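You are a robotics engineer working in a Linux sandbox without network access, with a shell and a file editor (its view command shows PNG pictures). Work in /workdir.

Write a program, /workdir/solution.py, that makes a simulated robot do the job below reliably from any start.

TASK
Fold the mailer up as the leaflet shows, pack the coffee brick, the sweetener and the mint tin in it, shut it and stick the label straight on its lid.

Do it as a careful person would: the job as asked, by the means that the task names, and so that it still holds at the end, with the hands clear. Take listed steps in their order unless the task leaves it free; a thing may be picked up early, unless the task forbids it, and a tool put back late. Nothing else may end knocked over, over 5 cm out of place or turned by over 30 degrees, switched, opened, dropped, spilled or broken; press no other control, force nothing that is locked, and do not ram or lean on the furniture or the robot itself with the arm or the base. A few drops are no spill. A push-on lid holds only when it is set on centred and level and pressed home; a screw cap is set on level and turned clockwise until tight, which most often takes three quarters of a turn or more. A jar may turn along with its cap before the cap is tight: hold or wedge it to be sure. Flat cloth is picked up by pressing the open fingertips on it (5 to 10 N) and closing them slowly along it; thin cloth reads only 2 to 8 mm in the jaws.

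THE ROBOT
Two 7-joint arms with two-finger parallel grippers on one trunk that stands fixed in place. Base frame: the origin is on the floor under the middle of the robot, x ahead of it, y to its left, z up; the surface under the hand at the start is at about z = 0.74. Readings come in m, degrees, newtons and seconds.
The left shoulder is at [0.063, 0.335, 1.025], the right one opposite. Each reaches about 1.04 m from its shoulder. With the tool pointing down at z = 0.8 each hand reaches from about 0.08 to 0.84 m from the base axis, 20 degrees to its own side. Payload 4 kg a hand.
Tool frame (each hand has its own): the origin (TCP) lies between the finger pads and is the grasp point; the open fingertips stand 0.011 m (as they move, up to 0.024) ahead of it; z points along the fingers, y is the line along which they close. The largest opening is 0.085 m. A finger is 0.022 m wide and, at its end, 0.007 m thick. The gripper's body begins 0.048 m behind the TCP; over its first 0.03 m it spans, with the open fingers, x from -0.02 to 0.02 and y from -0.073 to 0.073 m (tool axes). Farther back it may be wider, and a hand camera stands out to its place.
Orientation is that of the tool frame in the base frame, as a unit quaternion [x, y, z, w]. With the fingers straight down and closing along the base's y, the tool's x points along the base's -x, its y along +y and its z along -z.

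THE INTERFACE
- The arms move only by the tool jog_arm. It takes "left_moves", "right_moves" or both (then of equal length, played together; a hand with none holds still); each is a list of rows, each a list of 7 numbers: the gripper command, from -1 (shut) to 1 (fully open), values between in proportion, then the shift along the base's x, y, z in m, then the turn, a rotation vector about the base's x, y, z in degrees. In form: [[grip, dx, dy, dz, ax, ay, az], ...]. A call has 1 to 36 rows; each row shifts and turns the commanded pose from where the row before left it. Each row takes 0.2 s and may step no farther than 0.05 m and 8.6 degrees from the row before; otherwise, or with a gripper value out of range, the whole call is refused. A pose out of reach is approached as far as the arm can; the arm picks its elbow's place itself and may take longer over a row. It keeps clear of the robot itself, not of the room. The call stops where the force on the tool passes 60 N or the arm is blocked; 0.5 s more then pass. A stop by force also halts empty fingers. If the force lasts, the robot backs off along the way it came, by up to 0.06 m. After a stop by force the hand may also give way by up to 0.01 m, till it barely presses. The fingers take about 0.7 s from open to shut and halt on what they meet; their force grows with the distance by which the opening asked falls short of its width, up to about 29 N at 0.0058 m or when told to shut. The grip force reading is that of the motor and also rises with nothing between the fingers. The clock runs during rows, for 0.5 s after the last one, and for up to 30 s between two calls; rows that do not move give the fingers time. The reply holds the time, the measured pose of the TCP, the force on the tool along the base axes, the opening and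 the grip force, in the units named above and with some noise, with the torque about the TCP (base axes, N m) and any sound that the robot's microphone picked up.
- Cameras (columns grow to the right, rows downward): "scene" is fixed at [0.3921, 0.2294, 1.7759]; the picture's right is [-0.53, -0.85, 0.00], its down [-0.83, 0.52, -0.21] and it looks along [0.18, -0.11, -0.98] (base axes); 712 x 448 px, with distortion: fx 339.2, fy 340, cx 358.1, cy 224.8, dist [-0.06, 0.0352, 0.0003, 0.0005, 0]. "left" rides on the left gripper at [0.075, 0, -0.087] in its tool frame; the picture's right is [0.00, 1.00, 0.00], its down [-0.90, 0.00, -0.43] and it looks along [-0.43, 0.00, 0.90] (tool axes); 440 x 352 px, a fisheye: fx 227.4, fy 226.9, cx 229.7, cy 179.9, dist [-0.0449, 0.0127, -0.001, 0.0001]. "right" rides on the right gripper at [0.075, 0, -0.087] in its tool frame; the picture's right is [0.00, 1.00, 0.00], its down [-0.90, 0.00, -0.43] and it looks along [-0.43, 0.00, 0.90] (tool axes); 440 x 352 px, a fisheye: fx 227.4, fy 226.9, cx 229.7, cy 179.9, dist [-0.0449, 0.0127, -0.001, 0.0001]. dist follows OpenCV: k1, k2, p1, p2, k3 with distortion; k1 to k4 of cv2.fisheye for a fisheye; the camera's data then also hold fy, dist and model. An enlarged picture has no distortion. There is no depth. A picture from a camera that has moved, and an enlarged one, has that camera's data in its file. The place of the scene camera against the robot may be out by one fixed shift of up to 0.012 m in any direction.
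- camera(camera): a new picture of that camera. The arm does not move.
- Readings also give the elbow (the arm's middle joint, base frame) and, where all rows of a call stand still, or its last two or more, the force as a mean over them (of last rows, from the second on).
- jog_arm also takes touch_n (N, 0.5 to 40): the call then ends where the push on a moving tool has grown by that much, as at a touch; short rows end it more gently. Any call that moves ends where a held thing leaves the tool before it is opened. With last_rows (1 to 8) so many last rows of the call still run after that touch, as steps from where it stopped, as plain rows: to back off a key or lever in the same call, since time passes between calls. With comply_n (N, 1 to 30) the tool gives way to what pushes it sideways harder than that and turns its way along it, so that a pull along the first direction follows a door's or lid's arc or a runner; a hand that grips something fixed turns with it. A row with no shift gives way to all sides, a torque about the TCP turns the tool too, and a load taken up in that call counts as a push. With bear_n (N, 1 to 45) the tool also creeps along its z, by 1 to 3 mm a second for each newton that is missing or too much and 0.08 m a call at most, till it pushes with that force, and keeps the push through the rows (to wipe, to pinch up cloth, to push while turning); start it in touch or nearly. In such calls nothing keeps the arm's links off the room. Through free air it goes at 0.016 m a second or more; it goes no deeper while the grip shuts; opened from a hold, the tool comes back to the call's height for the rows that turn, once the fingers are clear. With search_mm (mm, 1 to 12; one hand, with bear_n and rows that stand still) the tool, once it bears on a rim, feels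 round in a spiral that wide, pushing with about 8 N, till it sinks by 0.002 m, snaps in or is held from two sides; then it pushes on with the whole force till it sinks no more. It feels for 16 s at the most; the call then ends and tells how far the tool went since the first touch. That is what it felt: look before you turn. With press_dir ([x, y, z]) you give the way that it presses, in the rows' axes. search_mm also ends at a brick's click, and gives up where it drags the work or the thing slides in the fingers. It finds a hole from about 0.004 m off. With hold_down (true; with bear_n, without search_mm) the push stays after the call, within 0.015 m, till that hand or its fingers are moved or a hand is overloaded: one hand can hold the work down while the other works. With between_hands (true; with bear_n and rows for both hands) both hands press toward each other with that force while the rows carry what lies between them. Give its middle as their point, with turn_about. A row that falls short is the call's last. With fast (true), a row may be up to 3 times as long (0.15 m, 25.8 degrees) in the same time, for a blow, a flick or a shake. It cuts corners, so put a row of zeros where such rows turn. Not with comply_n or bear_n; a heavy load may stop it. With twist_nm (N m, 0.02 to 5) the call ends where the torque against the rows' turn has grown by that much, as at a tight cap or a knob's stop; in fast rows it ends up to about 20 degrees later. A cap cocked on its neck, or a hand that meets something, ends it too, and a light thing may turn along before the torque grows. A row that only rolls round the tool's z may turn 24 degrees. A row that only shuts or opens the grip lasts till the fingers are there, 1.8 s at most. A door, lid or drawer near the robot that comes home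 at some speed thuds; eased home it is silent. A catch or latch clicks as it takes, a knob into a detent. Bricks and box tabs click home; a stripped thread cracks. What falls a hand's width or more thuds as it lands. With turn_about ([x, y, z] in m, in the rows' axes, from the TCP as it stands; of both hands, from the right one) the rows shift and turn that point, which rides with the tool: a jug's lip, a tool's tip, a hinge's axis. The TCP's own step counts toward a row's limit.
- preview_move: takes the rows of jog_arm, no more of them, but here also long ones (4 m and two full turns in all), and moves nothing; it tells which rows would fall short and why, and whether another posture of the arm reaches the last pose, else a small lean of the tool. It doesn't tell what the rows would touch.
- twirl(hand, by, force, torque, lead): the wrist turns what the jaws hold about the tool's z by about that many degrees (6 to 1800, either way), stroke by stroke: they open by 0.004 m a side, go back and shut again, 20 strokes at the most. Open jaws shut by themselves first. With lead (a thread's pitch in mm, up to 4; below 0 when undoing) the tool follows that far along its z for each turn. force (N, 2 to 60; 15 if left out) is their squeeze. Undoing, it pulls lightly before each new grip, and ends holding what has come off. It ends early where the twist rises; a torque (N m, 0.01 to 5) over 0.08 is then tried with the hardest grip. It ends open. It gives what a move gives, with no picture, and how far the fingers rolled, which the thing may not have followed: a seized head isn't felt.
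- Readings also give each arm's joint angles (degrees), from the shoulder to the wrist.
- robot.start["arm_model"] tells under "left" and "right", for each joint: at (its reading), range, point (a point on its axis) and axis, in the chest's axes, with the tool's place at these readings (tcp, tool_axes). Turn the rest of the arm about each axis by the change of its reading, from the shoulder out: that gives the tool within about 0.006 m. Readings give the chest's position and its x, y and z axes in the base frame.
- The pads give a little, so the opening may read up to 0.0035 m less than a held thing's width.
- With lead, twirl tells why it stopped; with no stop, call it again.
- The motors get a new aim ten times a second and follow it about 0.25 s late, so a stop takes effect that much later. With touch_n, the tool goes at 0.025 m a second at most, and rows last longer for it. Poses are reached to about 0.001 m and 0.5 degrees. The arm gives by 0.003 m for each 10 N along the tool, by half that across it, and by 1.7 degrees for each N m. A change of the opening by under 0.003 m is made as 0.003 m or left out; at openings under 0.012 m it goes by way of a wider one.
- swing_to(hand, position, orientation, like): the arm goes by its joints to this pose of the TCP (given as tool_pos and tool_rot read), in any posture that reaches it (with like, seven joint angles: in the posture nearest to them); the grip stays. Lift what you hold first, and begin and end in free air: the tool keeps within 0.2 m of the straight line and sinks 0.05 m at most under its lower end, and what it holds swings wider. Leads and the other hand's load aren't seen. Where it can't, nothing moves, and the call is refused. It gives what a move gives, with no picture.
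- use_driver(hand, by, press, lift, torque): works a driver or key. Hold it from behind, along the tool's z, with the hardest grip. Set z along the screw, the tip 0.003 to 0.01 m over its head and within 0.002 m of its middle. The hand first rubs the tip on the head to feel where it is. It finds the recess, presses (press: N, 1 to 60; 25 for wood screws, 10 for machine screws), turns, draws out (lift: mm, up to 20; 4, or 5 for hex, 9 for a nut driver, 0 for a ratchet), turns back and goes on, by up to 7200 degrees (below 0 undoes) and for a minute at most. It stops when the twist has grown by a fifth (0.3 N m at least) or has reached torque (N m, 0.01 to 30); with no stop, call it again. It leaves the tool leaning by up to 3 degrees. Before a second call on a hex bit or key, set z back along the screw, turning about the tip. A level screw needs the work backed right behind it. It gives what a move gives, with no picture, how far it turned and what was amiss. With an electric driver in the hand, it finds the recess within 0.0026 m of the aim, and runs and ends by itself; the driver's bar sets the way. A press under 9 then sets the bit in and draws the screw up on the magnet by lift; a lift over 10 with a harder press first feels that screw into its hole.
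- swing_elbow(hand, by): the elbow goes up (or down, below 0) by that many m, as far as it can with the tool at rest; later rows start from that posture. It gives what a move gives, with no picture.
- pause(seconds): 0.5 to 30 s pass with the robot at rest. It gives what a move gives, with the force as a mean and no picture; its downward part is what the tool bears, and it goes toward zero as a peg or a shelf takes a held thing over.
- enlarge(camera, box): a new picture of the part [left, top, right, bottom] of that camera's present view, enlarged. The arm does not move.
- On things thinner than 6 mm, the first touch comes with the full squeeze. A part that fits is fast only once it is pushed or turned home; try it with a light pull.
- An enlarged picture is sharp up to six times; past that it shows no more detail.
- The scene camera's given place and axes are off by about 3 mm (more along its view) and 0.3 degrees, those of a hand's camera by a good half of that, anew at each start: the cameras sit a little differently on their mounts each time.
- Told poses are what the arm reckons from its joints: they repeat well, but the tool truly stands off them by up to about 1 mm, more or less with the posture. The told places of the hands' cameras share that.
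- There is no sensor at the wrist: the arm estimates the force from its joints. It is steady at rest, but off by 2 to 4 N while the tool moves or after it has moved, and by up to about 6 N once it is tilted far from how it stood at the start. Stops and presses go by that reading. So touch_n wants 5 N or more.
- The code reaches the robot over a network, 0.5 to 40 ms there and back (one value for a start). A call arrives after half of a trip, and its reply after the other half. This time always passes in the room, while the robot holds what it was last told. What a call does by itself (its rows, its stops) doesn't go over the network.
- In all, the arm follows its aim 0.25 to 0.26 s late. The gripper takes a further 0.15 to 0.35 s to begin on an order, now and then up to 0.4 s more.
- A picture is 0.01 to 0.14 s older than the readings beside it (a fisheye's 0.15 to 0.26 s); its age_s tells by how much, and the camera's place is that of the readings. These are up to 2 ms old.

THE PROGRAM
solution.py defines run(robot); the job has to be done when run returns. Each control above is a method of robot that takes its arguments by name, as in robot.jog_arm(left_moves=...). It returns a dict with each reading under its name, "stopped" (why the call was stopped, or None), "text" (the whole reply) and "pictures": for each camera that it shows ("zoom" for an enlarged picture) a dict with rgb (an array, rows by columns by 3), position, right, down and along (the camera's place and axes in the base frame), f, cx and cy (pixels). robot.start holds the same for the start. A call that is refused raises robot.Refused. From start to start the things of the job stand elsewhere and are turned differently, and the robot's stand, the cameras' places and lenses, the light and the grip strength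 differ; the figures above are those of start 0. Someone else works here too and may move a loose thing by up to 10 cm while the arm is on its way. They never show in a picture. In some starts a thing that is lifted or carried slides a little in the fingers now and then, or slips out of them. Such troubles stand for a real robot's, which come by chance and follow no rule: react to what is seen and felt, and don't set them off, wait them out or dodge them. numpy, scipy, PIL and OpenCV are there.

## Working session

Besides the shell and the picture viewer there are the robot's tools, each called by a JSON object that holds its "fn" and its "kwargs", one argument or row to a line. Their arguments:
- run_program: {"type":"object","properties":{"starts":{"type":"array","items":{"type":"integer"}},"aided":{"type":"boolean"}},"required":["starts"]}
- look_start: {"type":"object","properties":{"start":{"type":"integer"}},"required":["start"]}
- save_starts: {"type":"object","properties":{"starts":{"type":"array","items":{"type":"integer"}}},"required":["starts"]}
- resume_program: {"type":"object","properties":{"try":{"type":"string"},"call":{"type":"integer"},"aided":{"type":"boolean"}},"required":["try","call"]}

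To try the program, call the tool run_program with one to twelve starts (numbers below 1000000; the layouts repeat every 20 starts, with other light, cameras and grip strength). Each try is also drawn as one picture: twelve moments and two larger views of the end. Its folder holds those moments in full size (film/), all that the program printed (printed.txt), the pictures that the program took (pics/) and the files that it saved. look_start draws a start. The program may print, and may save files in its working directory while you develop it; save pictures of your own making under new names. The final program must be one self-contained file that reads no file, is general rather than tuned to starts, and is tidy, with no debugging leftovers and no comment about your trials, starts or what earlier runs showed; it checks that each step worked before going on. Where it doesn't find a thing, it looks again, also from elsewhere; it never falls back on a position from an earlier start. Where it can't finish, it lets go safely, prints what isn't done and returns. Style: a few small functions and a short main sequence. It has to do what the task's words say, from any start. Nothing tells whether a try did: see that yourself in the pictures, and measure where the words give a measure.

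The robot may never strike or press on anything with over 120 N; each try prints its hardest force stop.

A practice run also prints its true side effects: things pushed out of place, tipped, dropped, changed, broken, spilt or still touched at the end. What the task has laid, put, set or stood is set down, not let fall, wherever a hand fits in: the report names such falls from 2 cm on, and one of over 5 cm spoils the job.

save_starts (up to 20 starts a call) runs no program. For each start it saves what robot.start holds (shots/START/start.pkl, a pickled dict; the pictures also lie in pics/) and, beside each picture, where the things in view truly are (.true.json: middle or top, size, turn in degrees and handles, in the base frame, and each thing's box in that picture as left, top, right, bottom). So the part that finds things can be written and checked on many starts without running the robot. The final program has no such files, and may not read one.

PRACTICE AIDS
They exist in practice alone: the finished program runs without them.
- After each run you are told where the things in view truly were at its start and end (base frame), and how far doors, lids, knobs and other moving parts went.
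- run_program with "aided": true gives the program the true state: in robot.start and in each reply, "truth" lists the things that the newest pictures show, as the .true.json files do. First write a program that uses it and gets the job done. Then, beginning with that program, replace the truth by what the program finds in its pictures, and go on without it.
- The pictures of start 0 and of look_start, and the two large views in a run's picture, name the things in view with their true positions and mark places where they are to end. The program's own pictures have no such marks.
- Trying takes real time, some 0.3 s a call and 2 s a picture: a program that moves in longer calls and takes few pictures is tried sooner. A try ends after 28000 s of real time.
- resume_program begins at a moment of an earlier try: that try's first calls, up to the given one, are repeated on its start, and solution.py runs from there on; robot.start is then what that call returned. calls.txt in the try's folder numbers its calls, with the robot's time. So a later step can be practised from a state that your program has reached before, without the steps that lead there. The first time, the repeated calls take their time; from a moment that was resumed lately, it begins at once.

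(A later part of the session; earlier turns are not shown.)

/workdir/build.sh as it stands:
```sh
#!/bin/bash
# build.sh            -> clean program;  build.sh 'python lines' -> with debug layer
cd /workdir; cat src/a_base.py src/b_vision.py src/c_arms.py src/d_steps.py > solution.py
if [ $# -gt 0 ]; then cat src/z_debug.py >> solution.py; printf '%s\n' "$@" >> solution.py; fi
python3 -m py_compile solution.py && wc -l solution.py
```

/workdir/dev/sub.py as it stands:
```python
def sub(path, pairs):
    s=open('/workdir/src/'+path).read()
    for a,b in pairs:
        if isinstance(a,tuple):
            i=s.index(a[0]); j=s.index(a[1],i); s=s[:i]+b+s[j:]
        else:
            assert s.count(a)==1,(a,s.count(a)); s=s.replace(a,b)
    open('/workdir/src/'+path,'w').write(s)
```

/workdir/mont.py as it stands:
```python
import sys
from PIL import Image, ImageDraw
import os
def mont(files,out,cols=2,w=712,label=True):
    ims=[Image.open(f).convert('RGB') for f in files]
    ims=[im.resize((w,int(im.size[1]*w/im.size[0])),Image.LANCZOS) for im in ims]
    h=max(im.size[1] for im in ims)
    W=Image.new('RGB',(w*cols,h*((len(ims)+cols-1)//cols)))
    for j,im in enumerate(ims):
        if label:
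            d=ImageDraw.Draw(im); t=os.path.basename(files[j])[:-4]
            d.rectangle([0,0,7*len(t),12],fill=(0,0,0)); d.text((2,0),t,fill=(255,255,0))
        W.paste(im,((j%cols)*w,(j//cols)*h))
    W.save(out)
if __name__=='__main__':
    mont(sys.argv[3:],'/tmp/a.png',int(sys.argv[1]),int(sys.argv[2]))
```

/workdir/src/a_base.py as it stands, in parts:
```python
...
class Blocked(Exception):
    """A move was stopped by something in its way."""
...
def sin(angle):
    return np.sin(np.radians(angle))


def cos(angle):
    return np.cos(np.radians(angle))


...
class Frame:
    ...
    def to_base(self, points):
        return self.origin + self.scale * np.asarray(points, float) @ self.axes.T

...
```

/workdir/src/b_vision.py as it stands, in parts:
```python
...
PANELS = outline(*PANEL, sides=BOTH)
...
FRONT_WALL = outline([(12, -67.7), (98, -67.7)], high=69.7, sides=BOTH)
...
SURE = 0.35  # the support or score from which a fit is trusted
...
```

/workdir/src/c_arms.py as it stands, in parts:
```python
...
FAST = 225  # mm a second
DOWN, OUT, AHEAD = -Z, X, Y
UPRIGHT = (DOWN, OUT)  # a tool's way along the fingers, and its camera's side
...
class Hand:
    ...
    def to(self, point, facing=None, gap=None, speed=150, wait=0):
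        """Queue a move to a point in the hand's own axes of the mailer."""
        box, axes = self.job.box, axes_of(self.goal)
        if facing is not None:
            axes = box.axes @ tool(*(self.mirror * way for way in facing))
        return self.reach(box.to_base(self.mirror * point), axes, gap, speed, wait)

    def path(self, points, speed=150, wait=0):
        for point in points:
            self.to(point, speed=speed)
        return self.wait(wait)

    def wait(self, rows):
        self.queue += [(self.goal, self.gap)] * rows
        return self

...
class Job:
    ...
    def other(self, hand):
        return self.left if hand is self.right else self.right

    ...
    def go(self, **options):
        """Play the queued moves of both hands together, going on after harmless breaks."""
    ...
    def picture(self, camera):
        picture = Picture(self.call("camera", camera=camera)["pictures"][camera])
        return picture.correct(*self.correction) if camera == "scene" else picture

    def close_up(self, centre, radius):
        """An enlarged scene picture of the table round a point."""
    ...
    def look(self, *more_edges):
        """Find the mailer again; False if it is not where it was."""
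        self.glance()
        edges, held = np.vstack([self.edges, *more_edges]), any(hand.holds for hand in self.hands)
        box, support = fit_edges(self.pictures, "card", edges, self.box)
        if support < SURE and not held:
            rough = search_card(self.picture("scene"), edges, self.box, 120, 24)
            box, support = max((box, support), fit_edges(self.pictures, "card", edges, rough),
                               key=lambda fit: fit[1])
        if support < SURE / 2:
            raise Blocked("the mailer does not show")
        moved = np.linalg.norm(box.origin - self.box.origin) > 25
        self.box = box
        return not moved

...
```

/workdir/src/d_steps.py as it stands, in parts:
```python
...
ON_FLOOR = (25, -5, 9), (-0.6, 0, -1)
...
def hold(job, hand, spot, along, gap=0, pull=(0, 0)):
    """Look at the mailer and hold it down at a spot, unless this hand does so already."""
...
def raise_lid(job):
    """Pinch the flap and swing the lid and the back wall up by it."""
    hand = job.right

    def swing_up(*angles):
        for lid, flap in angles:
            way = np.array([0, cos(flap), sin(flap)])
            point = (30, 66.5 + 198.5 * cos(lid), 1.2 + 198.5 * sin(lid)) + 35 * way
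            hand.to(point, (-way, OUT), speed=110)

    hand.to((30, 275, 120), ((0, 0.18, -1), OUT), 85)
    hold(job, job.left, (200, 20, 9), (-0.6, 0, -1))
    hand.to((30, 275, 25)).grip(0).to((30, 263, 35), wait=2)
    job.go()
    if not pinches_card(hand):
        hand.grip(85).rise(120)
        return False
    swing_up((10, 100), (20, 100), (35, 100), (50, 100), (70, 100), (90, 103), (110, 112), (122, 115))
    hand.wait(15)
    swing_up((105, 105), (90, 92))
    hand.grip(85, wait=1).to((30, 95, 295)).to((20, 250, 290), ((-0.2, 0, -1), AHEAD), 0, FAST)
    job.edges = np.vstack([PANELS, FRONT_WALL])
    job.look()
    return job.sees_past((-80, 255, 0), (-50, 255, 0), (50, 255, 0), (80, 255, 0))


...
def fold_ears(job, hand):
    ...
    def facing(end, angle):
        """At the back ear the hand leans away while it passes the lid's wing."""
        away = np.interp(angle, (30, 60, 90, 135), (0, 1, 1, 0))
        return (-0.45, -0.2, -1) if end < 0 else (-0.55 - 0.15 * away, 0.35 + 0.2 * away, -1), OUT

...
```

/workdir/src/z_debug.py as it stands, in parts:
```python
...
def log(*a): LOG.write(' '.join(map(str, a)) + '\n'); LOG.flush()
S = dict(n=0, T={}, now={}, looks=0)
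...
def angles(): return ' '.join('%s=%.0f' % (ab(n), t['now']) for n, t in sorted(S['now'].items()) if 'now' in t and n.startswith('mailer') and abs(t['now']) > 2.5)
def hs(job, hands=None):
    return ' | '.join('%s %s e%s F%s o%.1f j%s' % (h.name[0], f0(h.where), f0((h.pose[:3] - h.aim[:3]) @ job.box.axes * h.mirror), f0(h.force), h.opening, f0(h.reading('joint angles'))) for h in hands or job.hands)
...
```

```bash
cd /workdir && python3 - <<'EOF'
exec(open('dev/sub.py').read())
sub('d_steps.py',[('    job.edges = np.vstack([PANELS, FRONT_WALL])\n','    job.edges = PANELS\n')])
sub('c_arms.py',[('''        if support < SURE / 2:
            raise Blocked("the mailer does not show")
''','''        if support < SURE / 2:
            if held:
                return True
            raise Blocked("the mailer does not show")
'''),
('"""Find the mailer again; False if it is not where it was."""','"""Find the mailer again; False if it has moved. One that is held and hidden has not."""')])
EOF
cat > /tmp/x.py <<'EOF'
RESUME,FIRST,LAST='/workdir/runs/086_start58/state%02d.pkl',8,7
def EXTRA(job):
    hand=job.right
    def facing(end, angle):
        away = np.interp(angle, (30, 60, 90, 135), (0, 1, 1, 0))
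        return (-0.45, -0.2, -1) if end < 0 else (-0.55 - 0.15 * away, 0.35 + 0.2 * away, -1), OUT
    def sweep(end, angles, speed):
        for angle in angles:
            off = 11 + 4 * sin(angle)
            x, y = 100 + 50 * cos(angle) + off * sin(angle), 69 - 50 * sin(angle) + off * cos(angle)
            hand.to((x, end * y, 14), facing(end, angle), speed=speed)
    hand.to((230, -30, 130), UPRIGHT, 0, FAST)
    hold(job, job.other(hand), *ON_FLOOR)
    for end in (-1,1):
        hand.to((200, end * 30, 110), facing(end, 0))
        hand.path([(190, end * 140, 110), (143, end * 140, 14), (143, end * 115, 14)])
        if end>0: break
        sweep(end, (0, 30, 60, 90, 110, 135, 162), 85)
        hand.wait(9)
        sweep(end, (135, 110, 90, 70), 110)
        hand.path([(150, end * 10, 40), (190, end * 10, 110)], 110)
    job.go()
    for a in (0,30,45,60,70,80,90,100,110,135):
        sweep(1,(a,),85)
        try: job.go()
        except Blocked as e: log('BLOCKED',e); a=999
        S['now']={}
        job.close_up(job.box.to_base((80,40,60)),130); job.picture('right')
        log(a,hs(job),angles())
        if a==999: break
EOF
./build.sh "$(cat /tmp/x.py)"
```

```text
1557 solution.py
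```

{"fn": "resume_program", "kwargs": {
  "try": "086_start58",
  "call": 82,
  "aided": true
}}

```text
start 58: the program ran to its end; ended at 185 s after 39 calls; force stops 0; side effects: parcel is still touched; parcel right back ear is still touched; parcel right front ear is still touched; picture: runs/087_start58/film.png
truly, at the start (base frame, m): mailer middle [0.441, -0.119, 0.741], turned -77.0 degrees; coffee brick middle [0.401, 0.195, 0.751], turned -144.0 degrees; mailer inside top [0.445, -0.118, 0.743], turned -77.0 degrees; sweetener middle [0.546, 0.201, 0.75], turned 81.0 degrees; mint tin middle [0.795, 0.146, 0.75], turned -99.0 degrees; label middle [0.506, -0.435, 0.815], turned -91.0 degrees; mailer left back ear middle [0.508, 0.031, 0.741], turned to 0.0 degrees (shut 90.0, open 0.0); mailer left lid wing middle [0.61, 0.043, 0.741], turned to 0.0 degrees (shut 90.0, open 0.0); mailer left inner wall middle [0.392, 0.088, 0.741], turned to 0.0 degrees (shut 90.0, open 0.0); mailer left wall top middle [0.4, 0.052, 0.741], turned to 0.0 degrees (shut 90.0, open 0.0); mailer left outer wall middle [0.409, 0.015, 0.741], turned to 0.0 degrees (shut 90.0, open 0.0); mailer right outer wall middle [0.474, -0.253, 0.741], turned to 0.0 degrees (shut 90.0, open 0.0); mailer right wall top middle [0.482, -0.29, 0.741], turned to 0.0 degrees (shut 90.0, open 0.0); mailer back wall middle [0.54, -0.095, 0.741], turned to -0.0 degrees (shut 90.0, open 0.0); mailer right back ear middle [0.569, -0.222, 0.741], turned to 0.0 degrees (shut 90.0, open 0.0); mailer lid middle [0.636, -0.072, 0.741], turned to -0.0 degrees (shut 90.0, open 0.0)
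truly, at the end (base frame, m): mailer middle [0.492, -0.053, 0.741], turned -95.0 degrees; coffee brick middle [0.404, 0.203, 0.751], turned -146.0 degrees; mailer inside top [0.496, -0.053, 0.743], turned -95.0 degrees; sweetener middle [0.571, 0.231, 0.75], turned 91.0 degrees; mint tin middle [0.795, 0.146, 0.75], turned -99.0 degrees; label middle [0.506, -0.435, 0.815], turned -91.0 degrees; mailer right back ear middle [0.539, -0.133, 0.777], turned to 143.1 degrees (shut 90.0, open 0.0); mailer right outer wall middle [0.48, -0.19, 0.741], turned to 0.0 degrees (shut 90.0, open 0.0); mailer right front ear middle [0.441, -0.145, 0.779], turned to 97.3 degrees (shut 90.0, open 0.0); mailer front wall middle [0.42, -0.046, 0.775], turned to 80.7 degrees (shut 90.0, open 0.0); mailer back wall middle [0.564, -0.06, 0.776], turned to 81.4 degrees (shut 90.0, open 0.0); mailer right wall top middle [0.476, -0.228, 0.742], turned to 1.1 degrees (shut 90.0, open 0.0); mailer left outer wall middle [0.505, 0.084, 0.742], turned to 0.7 degrees (shut 90.0, open 0.0); mailer left front ear middle [0.419, 0.081, 0.772], turned to -26.8 degrees (shut 90.0, open 0.0); mailer right lid wing middle [0.568, -0.178, 0.875], turned to -0.2 degrees (shut 90.0, open 0.0); mailer left back ear middle [0.588, 0.065, 0.772], turned to -27.3 degrees (shut 90.0, open 0.0)
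truly, parts that move: mailer left back ear turns from 90 (shut) to 0 (open) degrees: 0 at the start, -27.4 to 0.3 on the way, -27.3 at the end; mailer left lid wing turns from 90 (shut) to 0 (open) degrees: 0 at the start, 0 to 0.3 on the way, 0.2 at the end; mailer left inner wall turns from 90 (shut) to 0 (open) degrees: 0 at the start, 0 to 4.9 on the way, 0.5 at the end; mailer left wall top turns from 90 (shut) to 0 (open) degrees: 0 at the start, -0.6 to 3.4 on the way, -0.5 at the end; mailer left outer wall turns from 90 (shut) to 0 (open) degrees: 0 at the start, -8.7 to 0.7 on the way, 0.7 at the end; mailer right outer wall turns from 90 (shut) to 0 (open) degrees: 0 at the start, -2 to 0.1 on the way, 0 at the end; mailer right wall top turns from 90 (shut) to 0 (open) degrees: 0 at the start, 0 to 2 on the way, 1.1 at the end; mailer back wall turns from 90 (shut) to 0 (open) degrees: -0 at the start, -0.1 to 149.1 on the way, 81.4 at the end
```

```bash
cd /workdir; grep -v '^    \.' runs/087_start58/log.txt | cut -c1-250; ls runs/087_start58/pics | grep png | tr '\n' ' '
```

```text
   MOVED sweetener 546,201,750 -> 570,231,750 91.0 0
  look1 #86 t=157 499,-56,-90 err -1.3,0.5,-0.2 q=0.50 bw=84 fw=88 lbe=-27 lfe=-27 tf=23
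0 l 25,-6,9 e-5,3,18 F1,-1,27 o0.0 j9,51,-23,102,-35,20,-79 | r 150,80,14 e-0,0,0 F2,1,1 o0.0 j-27,52,-34,110,-23,9,-55 bw=95 fw=80 lbe=-27 lfe=-27 rbe=12
30 l 25,-7,9 e-5,2,18 F0,-2,29 o0.0 j9,51,-23,102,-35,20,-79 | r 152,60,16 e2,5,2 F4,8,3 o0.0 j-29,51,-36,115,-24,6,-54 bw=97 fw=80 lfe=-27 rbe=20 rfe=90
45 l 26,-10,9 e-3,-0,18 F3,-5,31 o0.0 j9,51,-22,102,-35,20,-79 | r 151,51,18 e6,8,4 F8,10,7 o0.0 j-37,56,-45,120,-21,-4,-50 bw=98 fw=80 lfe=-27 rbe=20 rfe=90
60 l 28,-11,9 e-2,-2,18 F6,-8,34 o0.0 j9,51,-22,102,-35,21,-79 | r 147,42,19 e10,9,5 F13,10,8 o0.0 j-41,60,-50,125,-16,-13,-48 bw=99 fw=81 lfe=-27 rbe=24 rfe=90
70 l 28,-11,9 e-1,-2,18 F6,-7,32 o0.0 j9,51,-22,102,-35,21,-79 | r 131,28,14 e0,1,0 F2,2,0 o0.0 j-40,62,-50,127,-16,-16,-48 bw=92 fw=81 lfe=-27 rbe=54 rfe=90
80 l 28,-11,9 e-1,-2,18 F6,-7,32 o0.0 j9,51,-22,102,-35,21,-79 | r 123,23,14 e-0,1,0 F2,2,0 o0.0 j-39,62,-51,128,-17,-18,-48 bw=92 fw=81 lfe=-27 rbe=69 rfe=90
90 l 28,-11,9 e-1,-2,18 F6,-7,32 o0.0 j9,51,-22,102,-35,21,-79 | r 115,19,14 e-0,-0,0 F2,1,1 o0.0 j-38,62,-51,129,-17,-19,-49 bw=92 fw=81 lfe=-27 rbe=83 rfe=90
100 l 28,-11,9 e-1,-2,18 F6,-7,31 o0.0 j9,51,-22,102,-35,21,-79 | r 107,18,14 e1,1,0 F2,1,1 o0.0 j-35,60,-50,128,-20,-18,-50 bw=90 fw=81 lfe=-27 rbe=98 rfe=90
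110 l 28,-11,9 e-1,-2,18 F6,-7,32 o0.0 j9,51,-22,102,-35,21,-79 | r 97,18,15 e0,1,1 F3,-0,0 o0.0 j-32,58,-48,127,-24,-15,-51 bw=87 fw=81 lfe=-27 rbe=113 rfe=90
135 l 28,-11,9 e-1,-2,18 F6,-7,32 o0.0 j9,51,-22,102,-35,21,-79 | r 75,25,14 e0,1,-0 F2,-1,0 o0.0 j-20,51,-40,121,-32,-5,-54 bw=81 fw=81 lbe=-27 lfe=-27 rbe=143 rfe=97
END t=185
106_zoom.png 107_left.png 108_right.png 117_zoom.png 118_right.png 120_zoom.png 121_right.png 124_zoom.png 125_right.png 127_zoom.png 128_right.png 130_zoom.png 131_right.png 133_zoom.png 134_right.png 136_zoom.png 137_right.png 139_zoom.png 140_right.png 142_zoom.png 143_right.png 145_zoom.png 146_right.png 
```

```bash
cd /workdir && P=runs/087_start58/pics; python3 mont.py 4 430 $P/117_zoom.png $P/120_zoom.png $P/124_zoom.png $P/127_zoom.png $P/118_right.png $P/121_right.png $P/125_right.png $P/128_right.png
```

```text
(no output)
```

View /tmp/a.png

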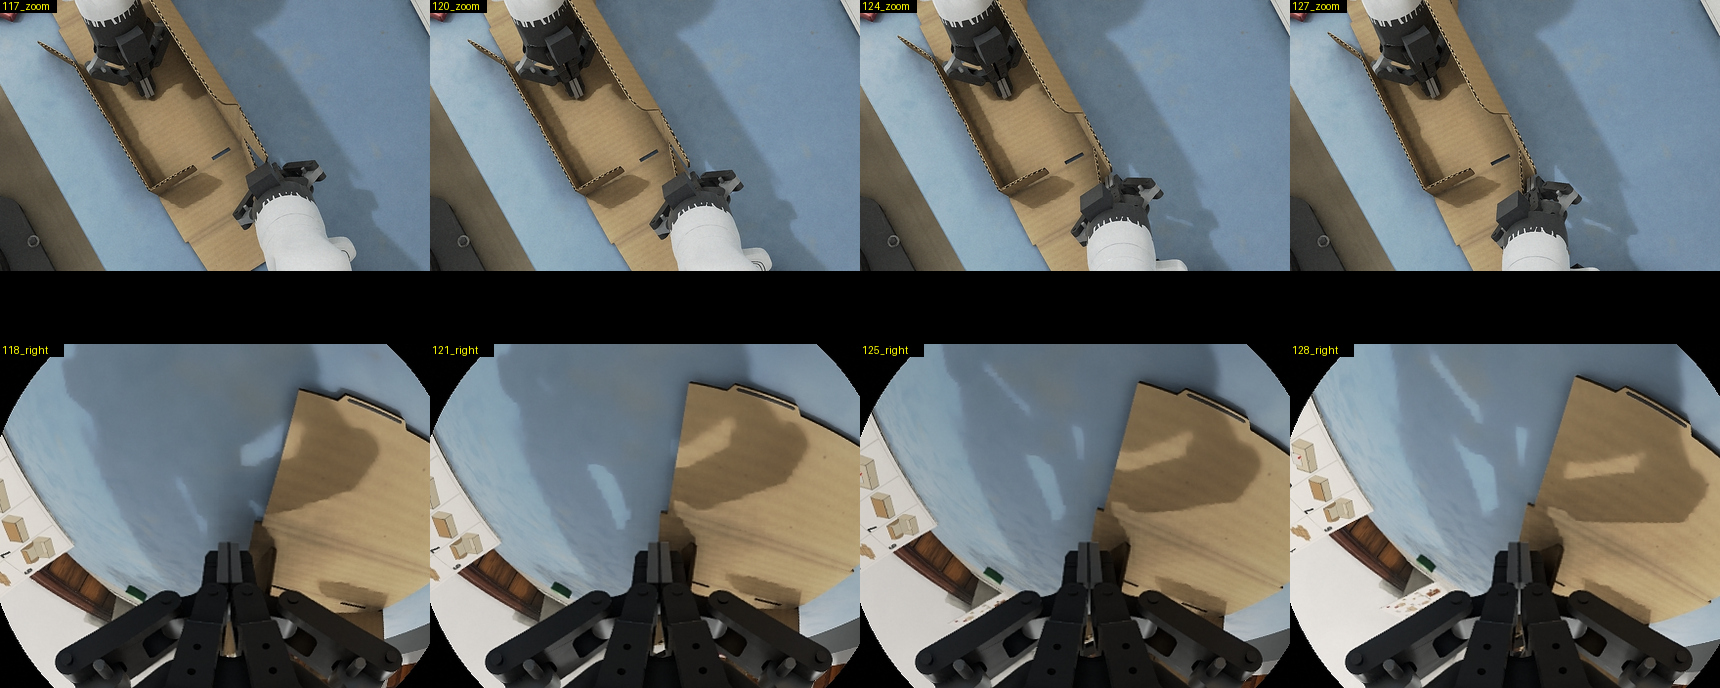

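```bash
cd /workdir && python3 - <<'EOF'
exec(open('dev/sub.py').read())
sub('d_steps.py',[(('        """At the back ear the hand leans','    def sweep('),'''        """The back ear is started low, by the fingertip, or its wall would tip it onto the card."""
        clear_of_lid = np.interp(angle, (30, 90), (-0.1, 0.35))
        return (-0.45, -0.2, -1) if end < 0 else (-0.55, clear_of_lid, -1), OUT

''')])
EOF
./build.sh 'LAST=99'; export OMP_NUM_THREADS=1 OPENBLAS_NUM_THREADS=1; time timeout 300 python3 dev/dry.py 0 1 6 7 2>&1 | tail -30 | cut -c1-200
```

```text
1528 solution.py
 0 497,20(c0) 400,-15(c0) 492,-15(c0) 492,-15(c0) 510,30(c0) t=496 fold_flap/l:466-721,122 take_label/r:364-512,249 lay_label/r:263-309,257 press_label/r:309-466,255
 1 461,65(c0) 400,30(c0) 470,30(c0) 470,30(c0) 510,30(c0) t=500 crease_flap/r:476-722,79 raise_lid/r:425-730,157 crease_back_wall/r:463-730,39 fold_flap/l:466-721,122 take_label/r:512-599,199 lay_labe
 6 505,40(c0) 400,30(c0) 500,30(c0) 500,15(c0) 510,30(c0) t=510 crease_flap/r:476-722,79 raise_lid/r:425-730,157 crease_back_wall/r:463-730,39 pack.c/l:387-499,172 fold_flap/l:466-721,122 take_label/r
 7 397,-20(c0) 397,-20(c0) 470,-20(c0) 470,-20(c0) 510,30(c0) t=506 pack.c/l:380-498,166 fold_flap/l:466-721,122 take_label/r:512-635,182 lay_label/r:263-309,257 press_label/r:309-466,255
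{'survey': 8, 'slide_blank': 13, 'crease_front_wall': 34, 'crease_flap': 26, 'raise_lid': 23, 'crease_back_wall': 15, 'place_for_side.r': 8, 'fold_ears.r': 27, 'square_walls.r': 12, 'crease_inner_wall
real	0m24.978s
user	0m24.351s
sys	0m0.455s
```

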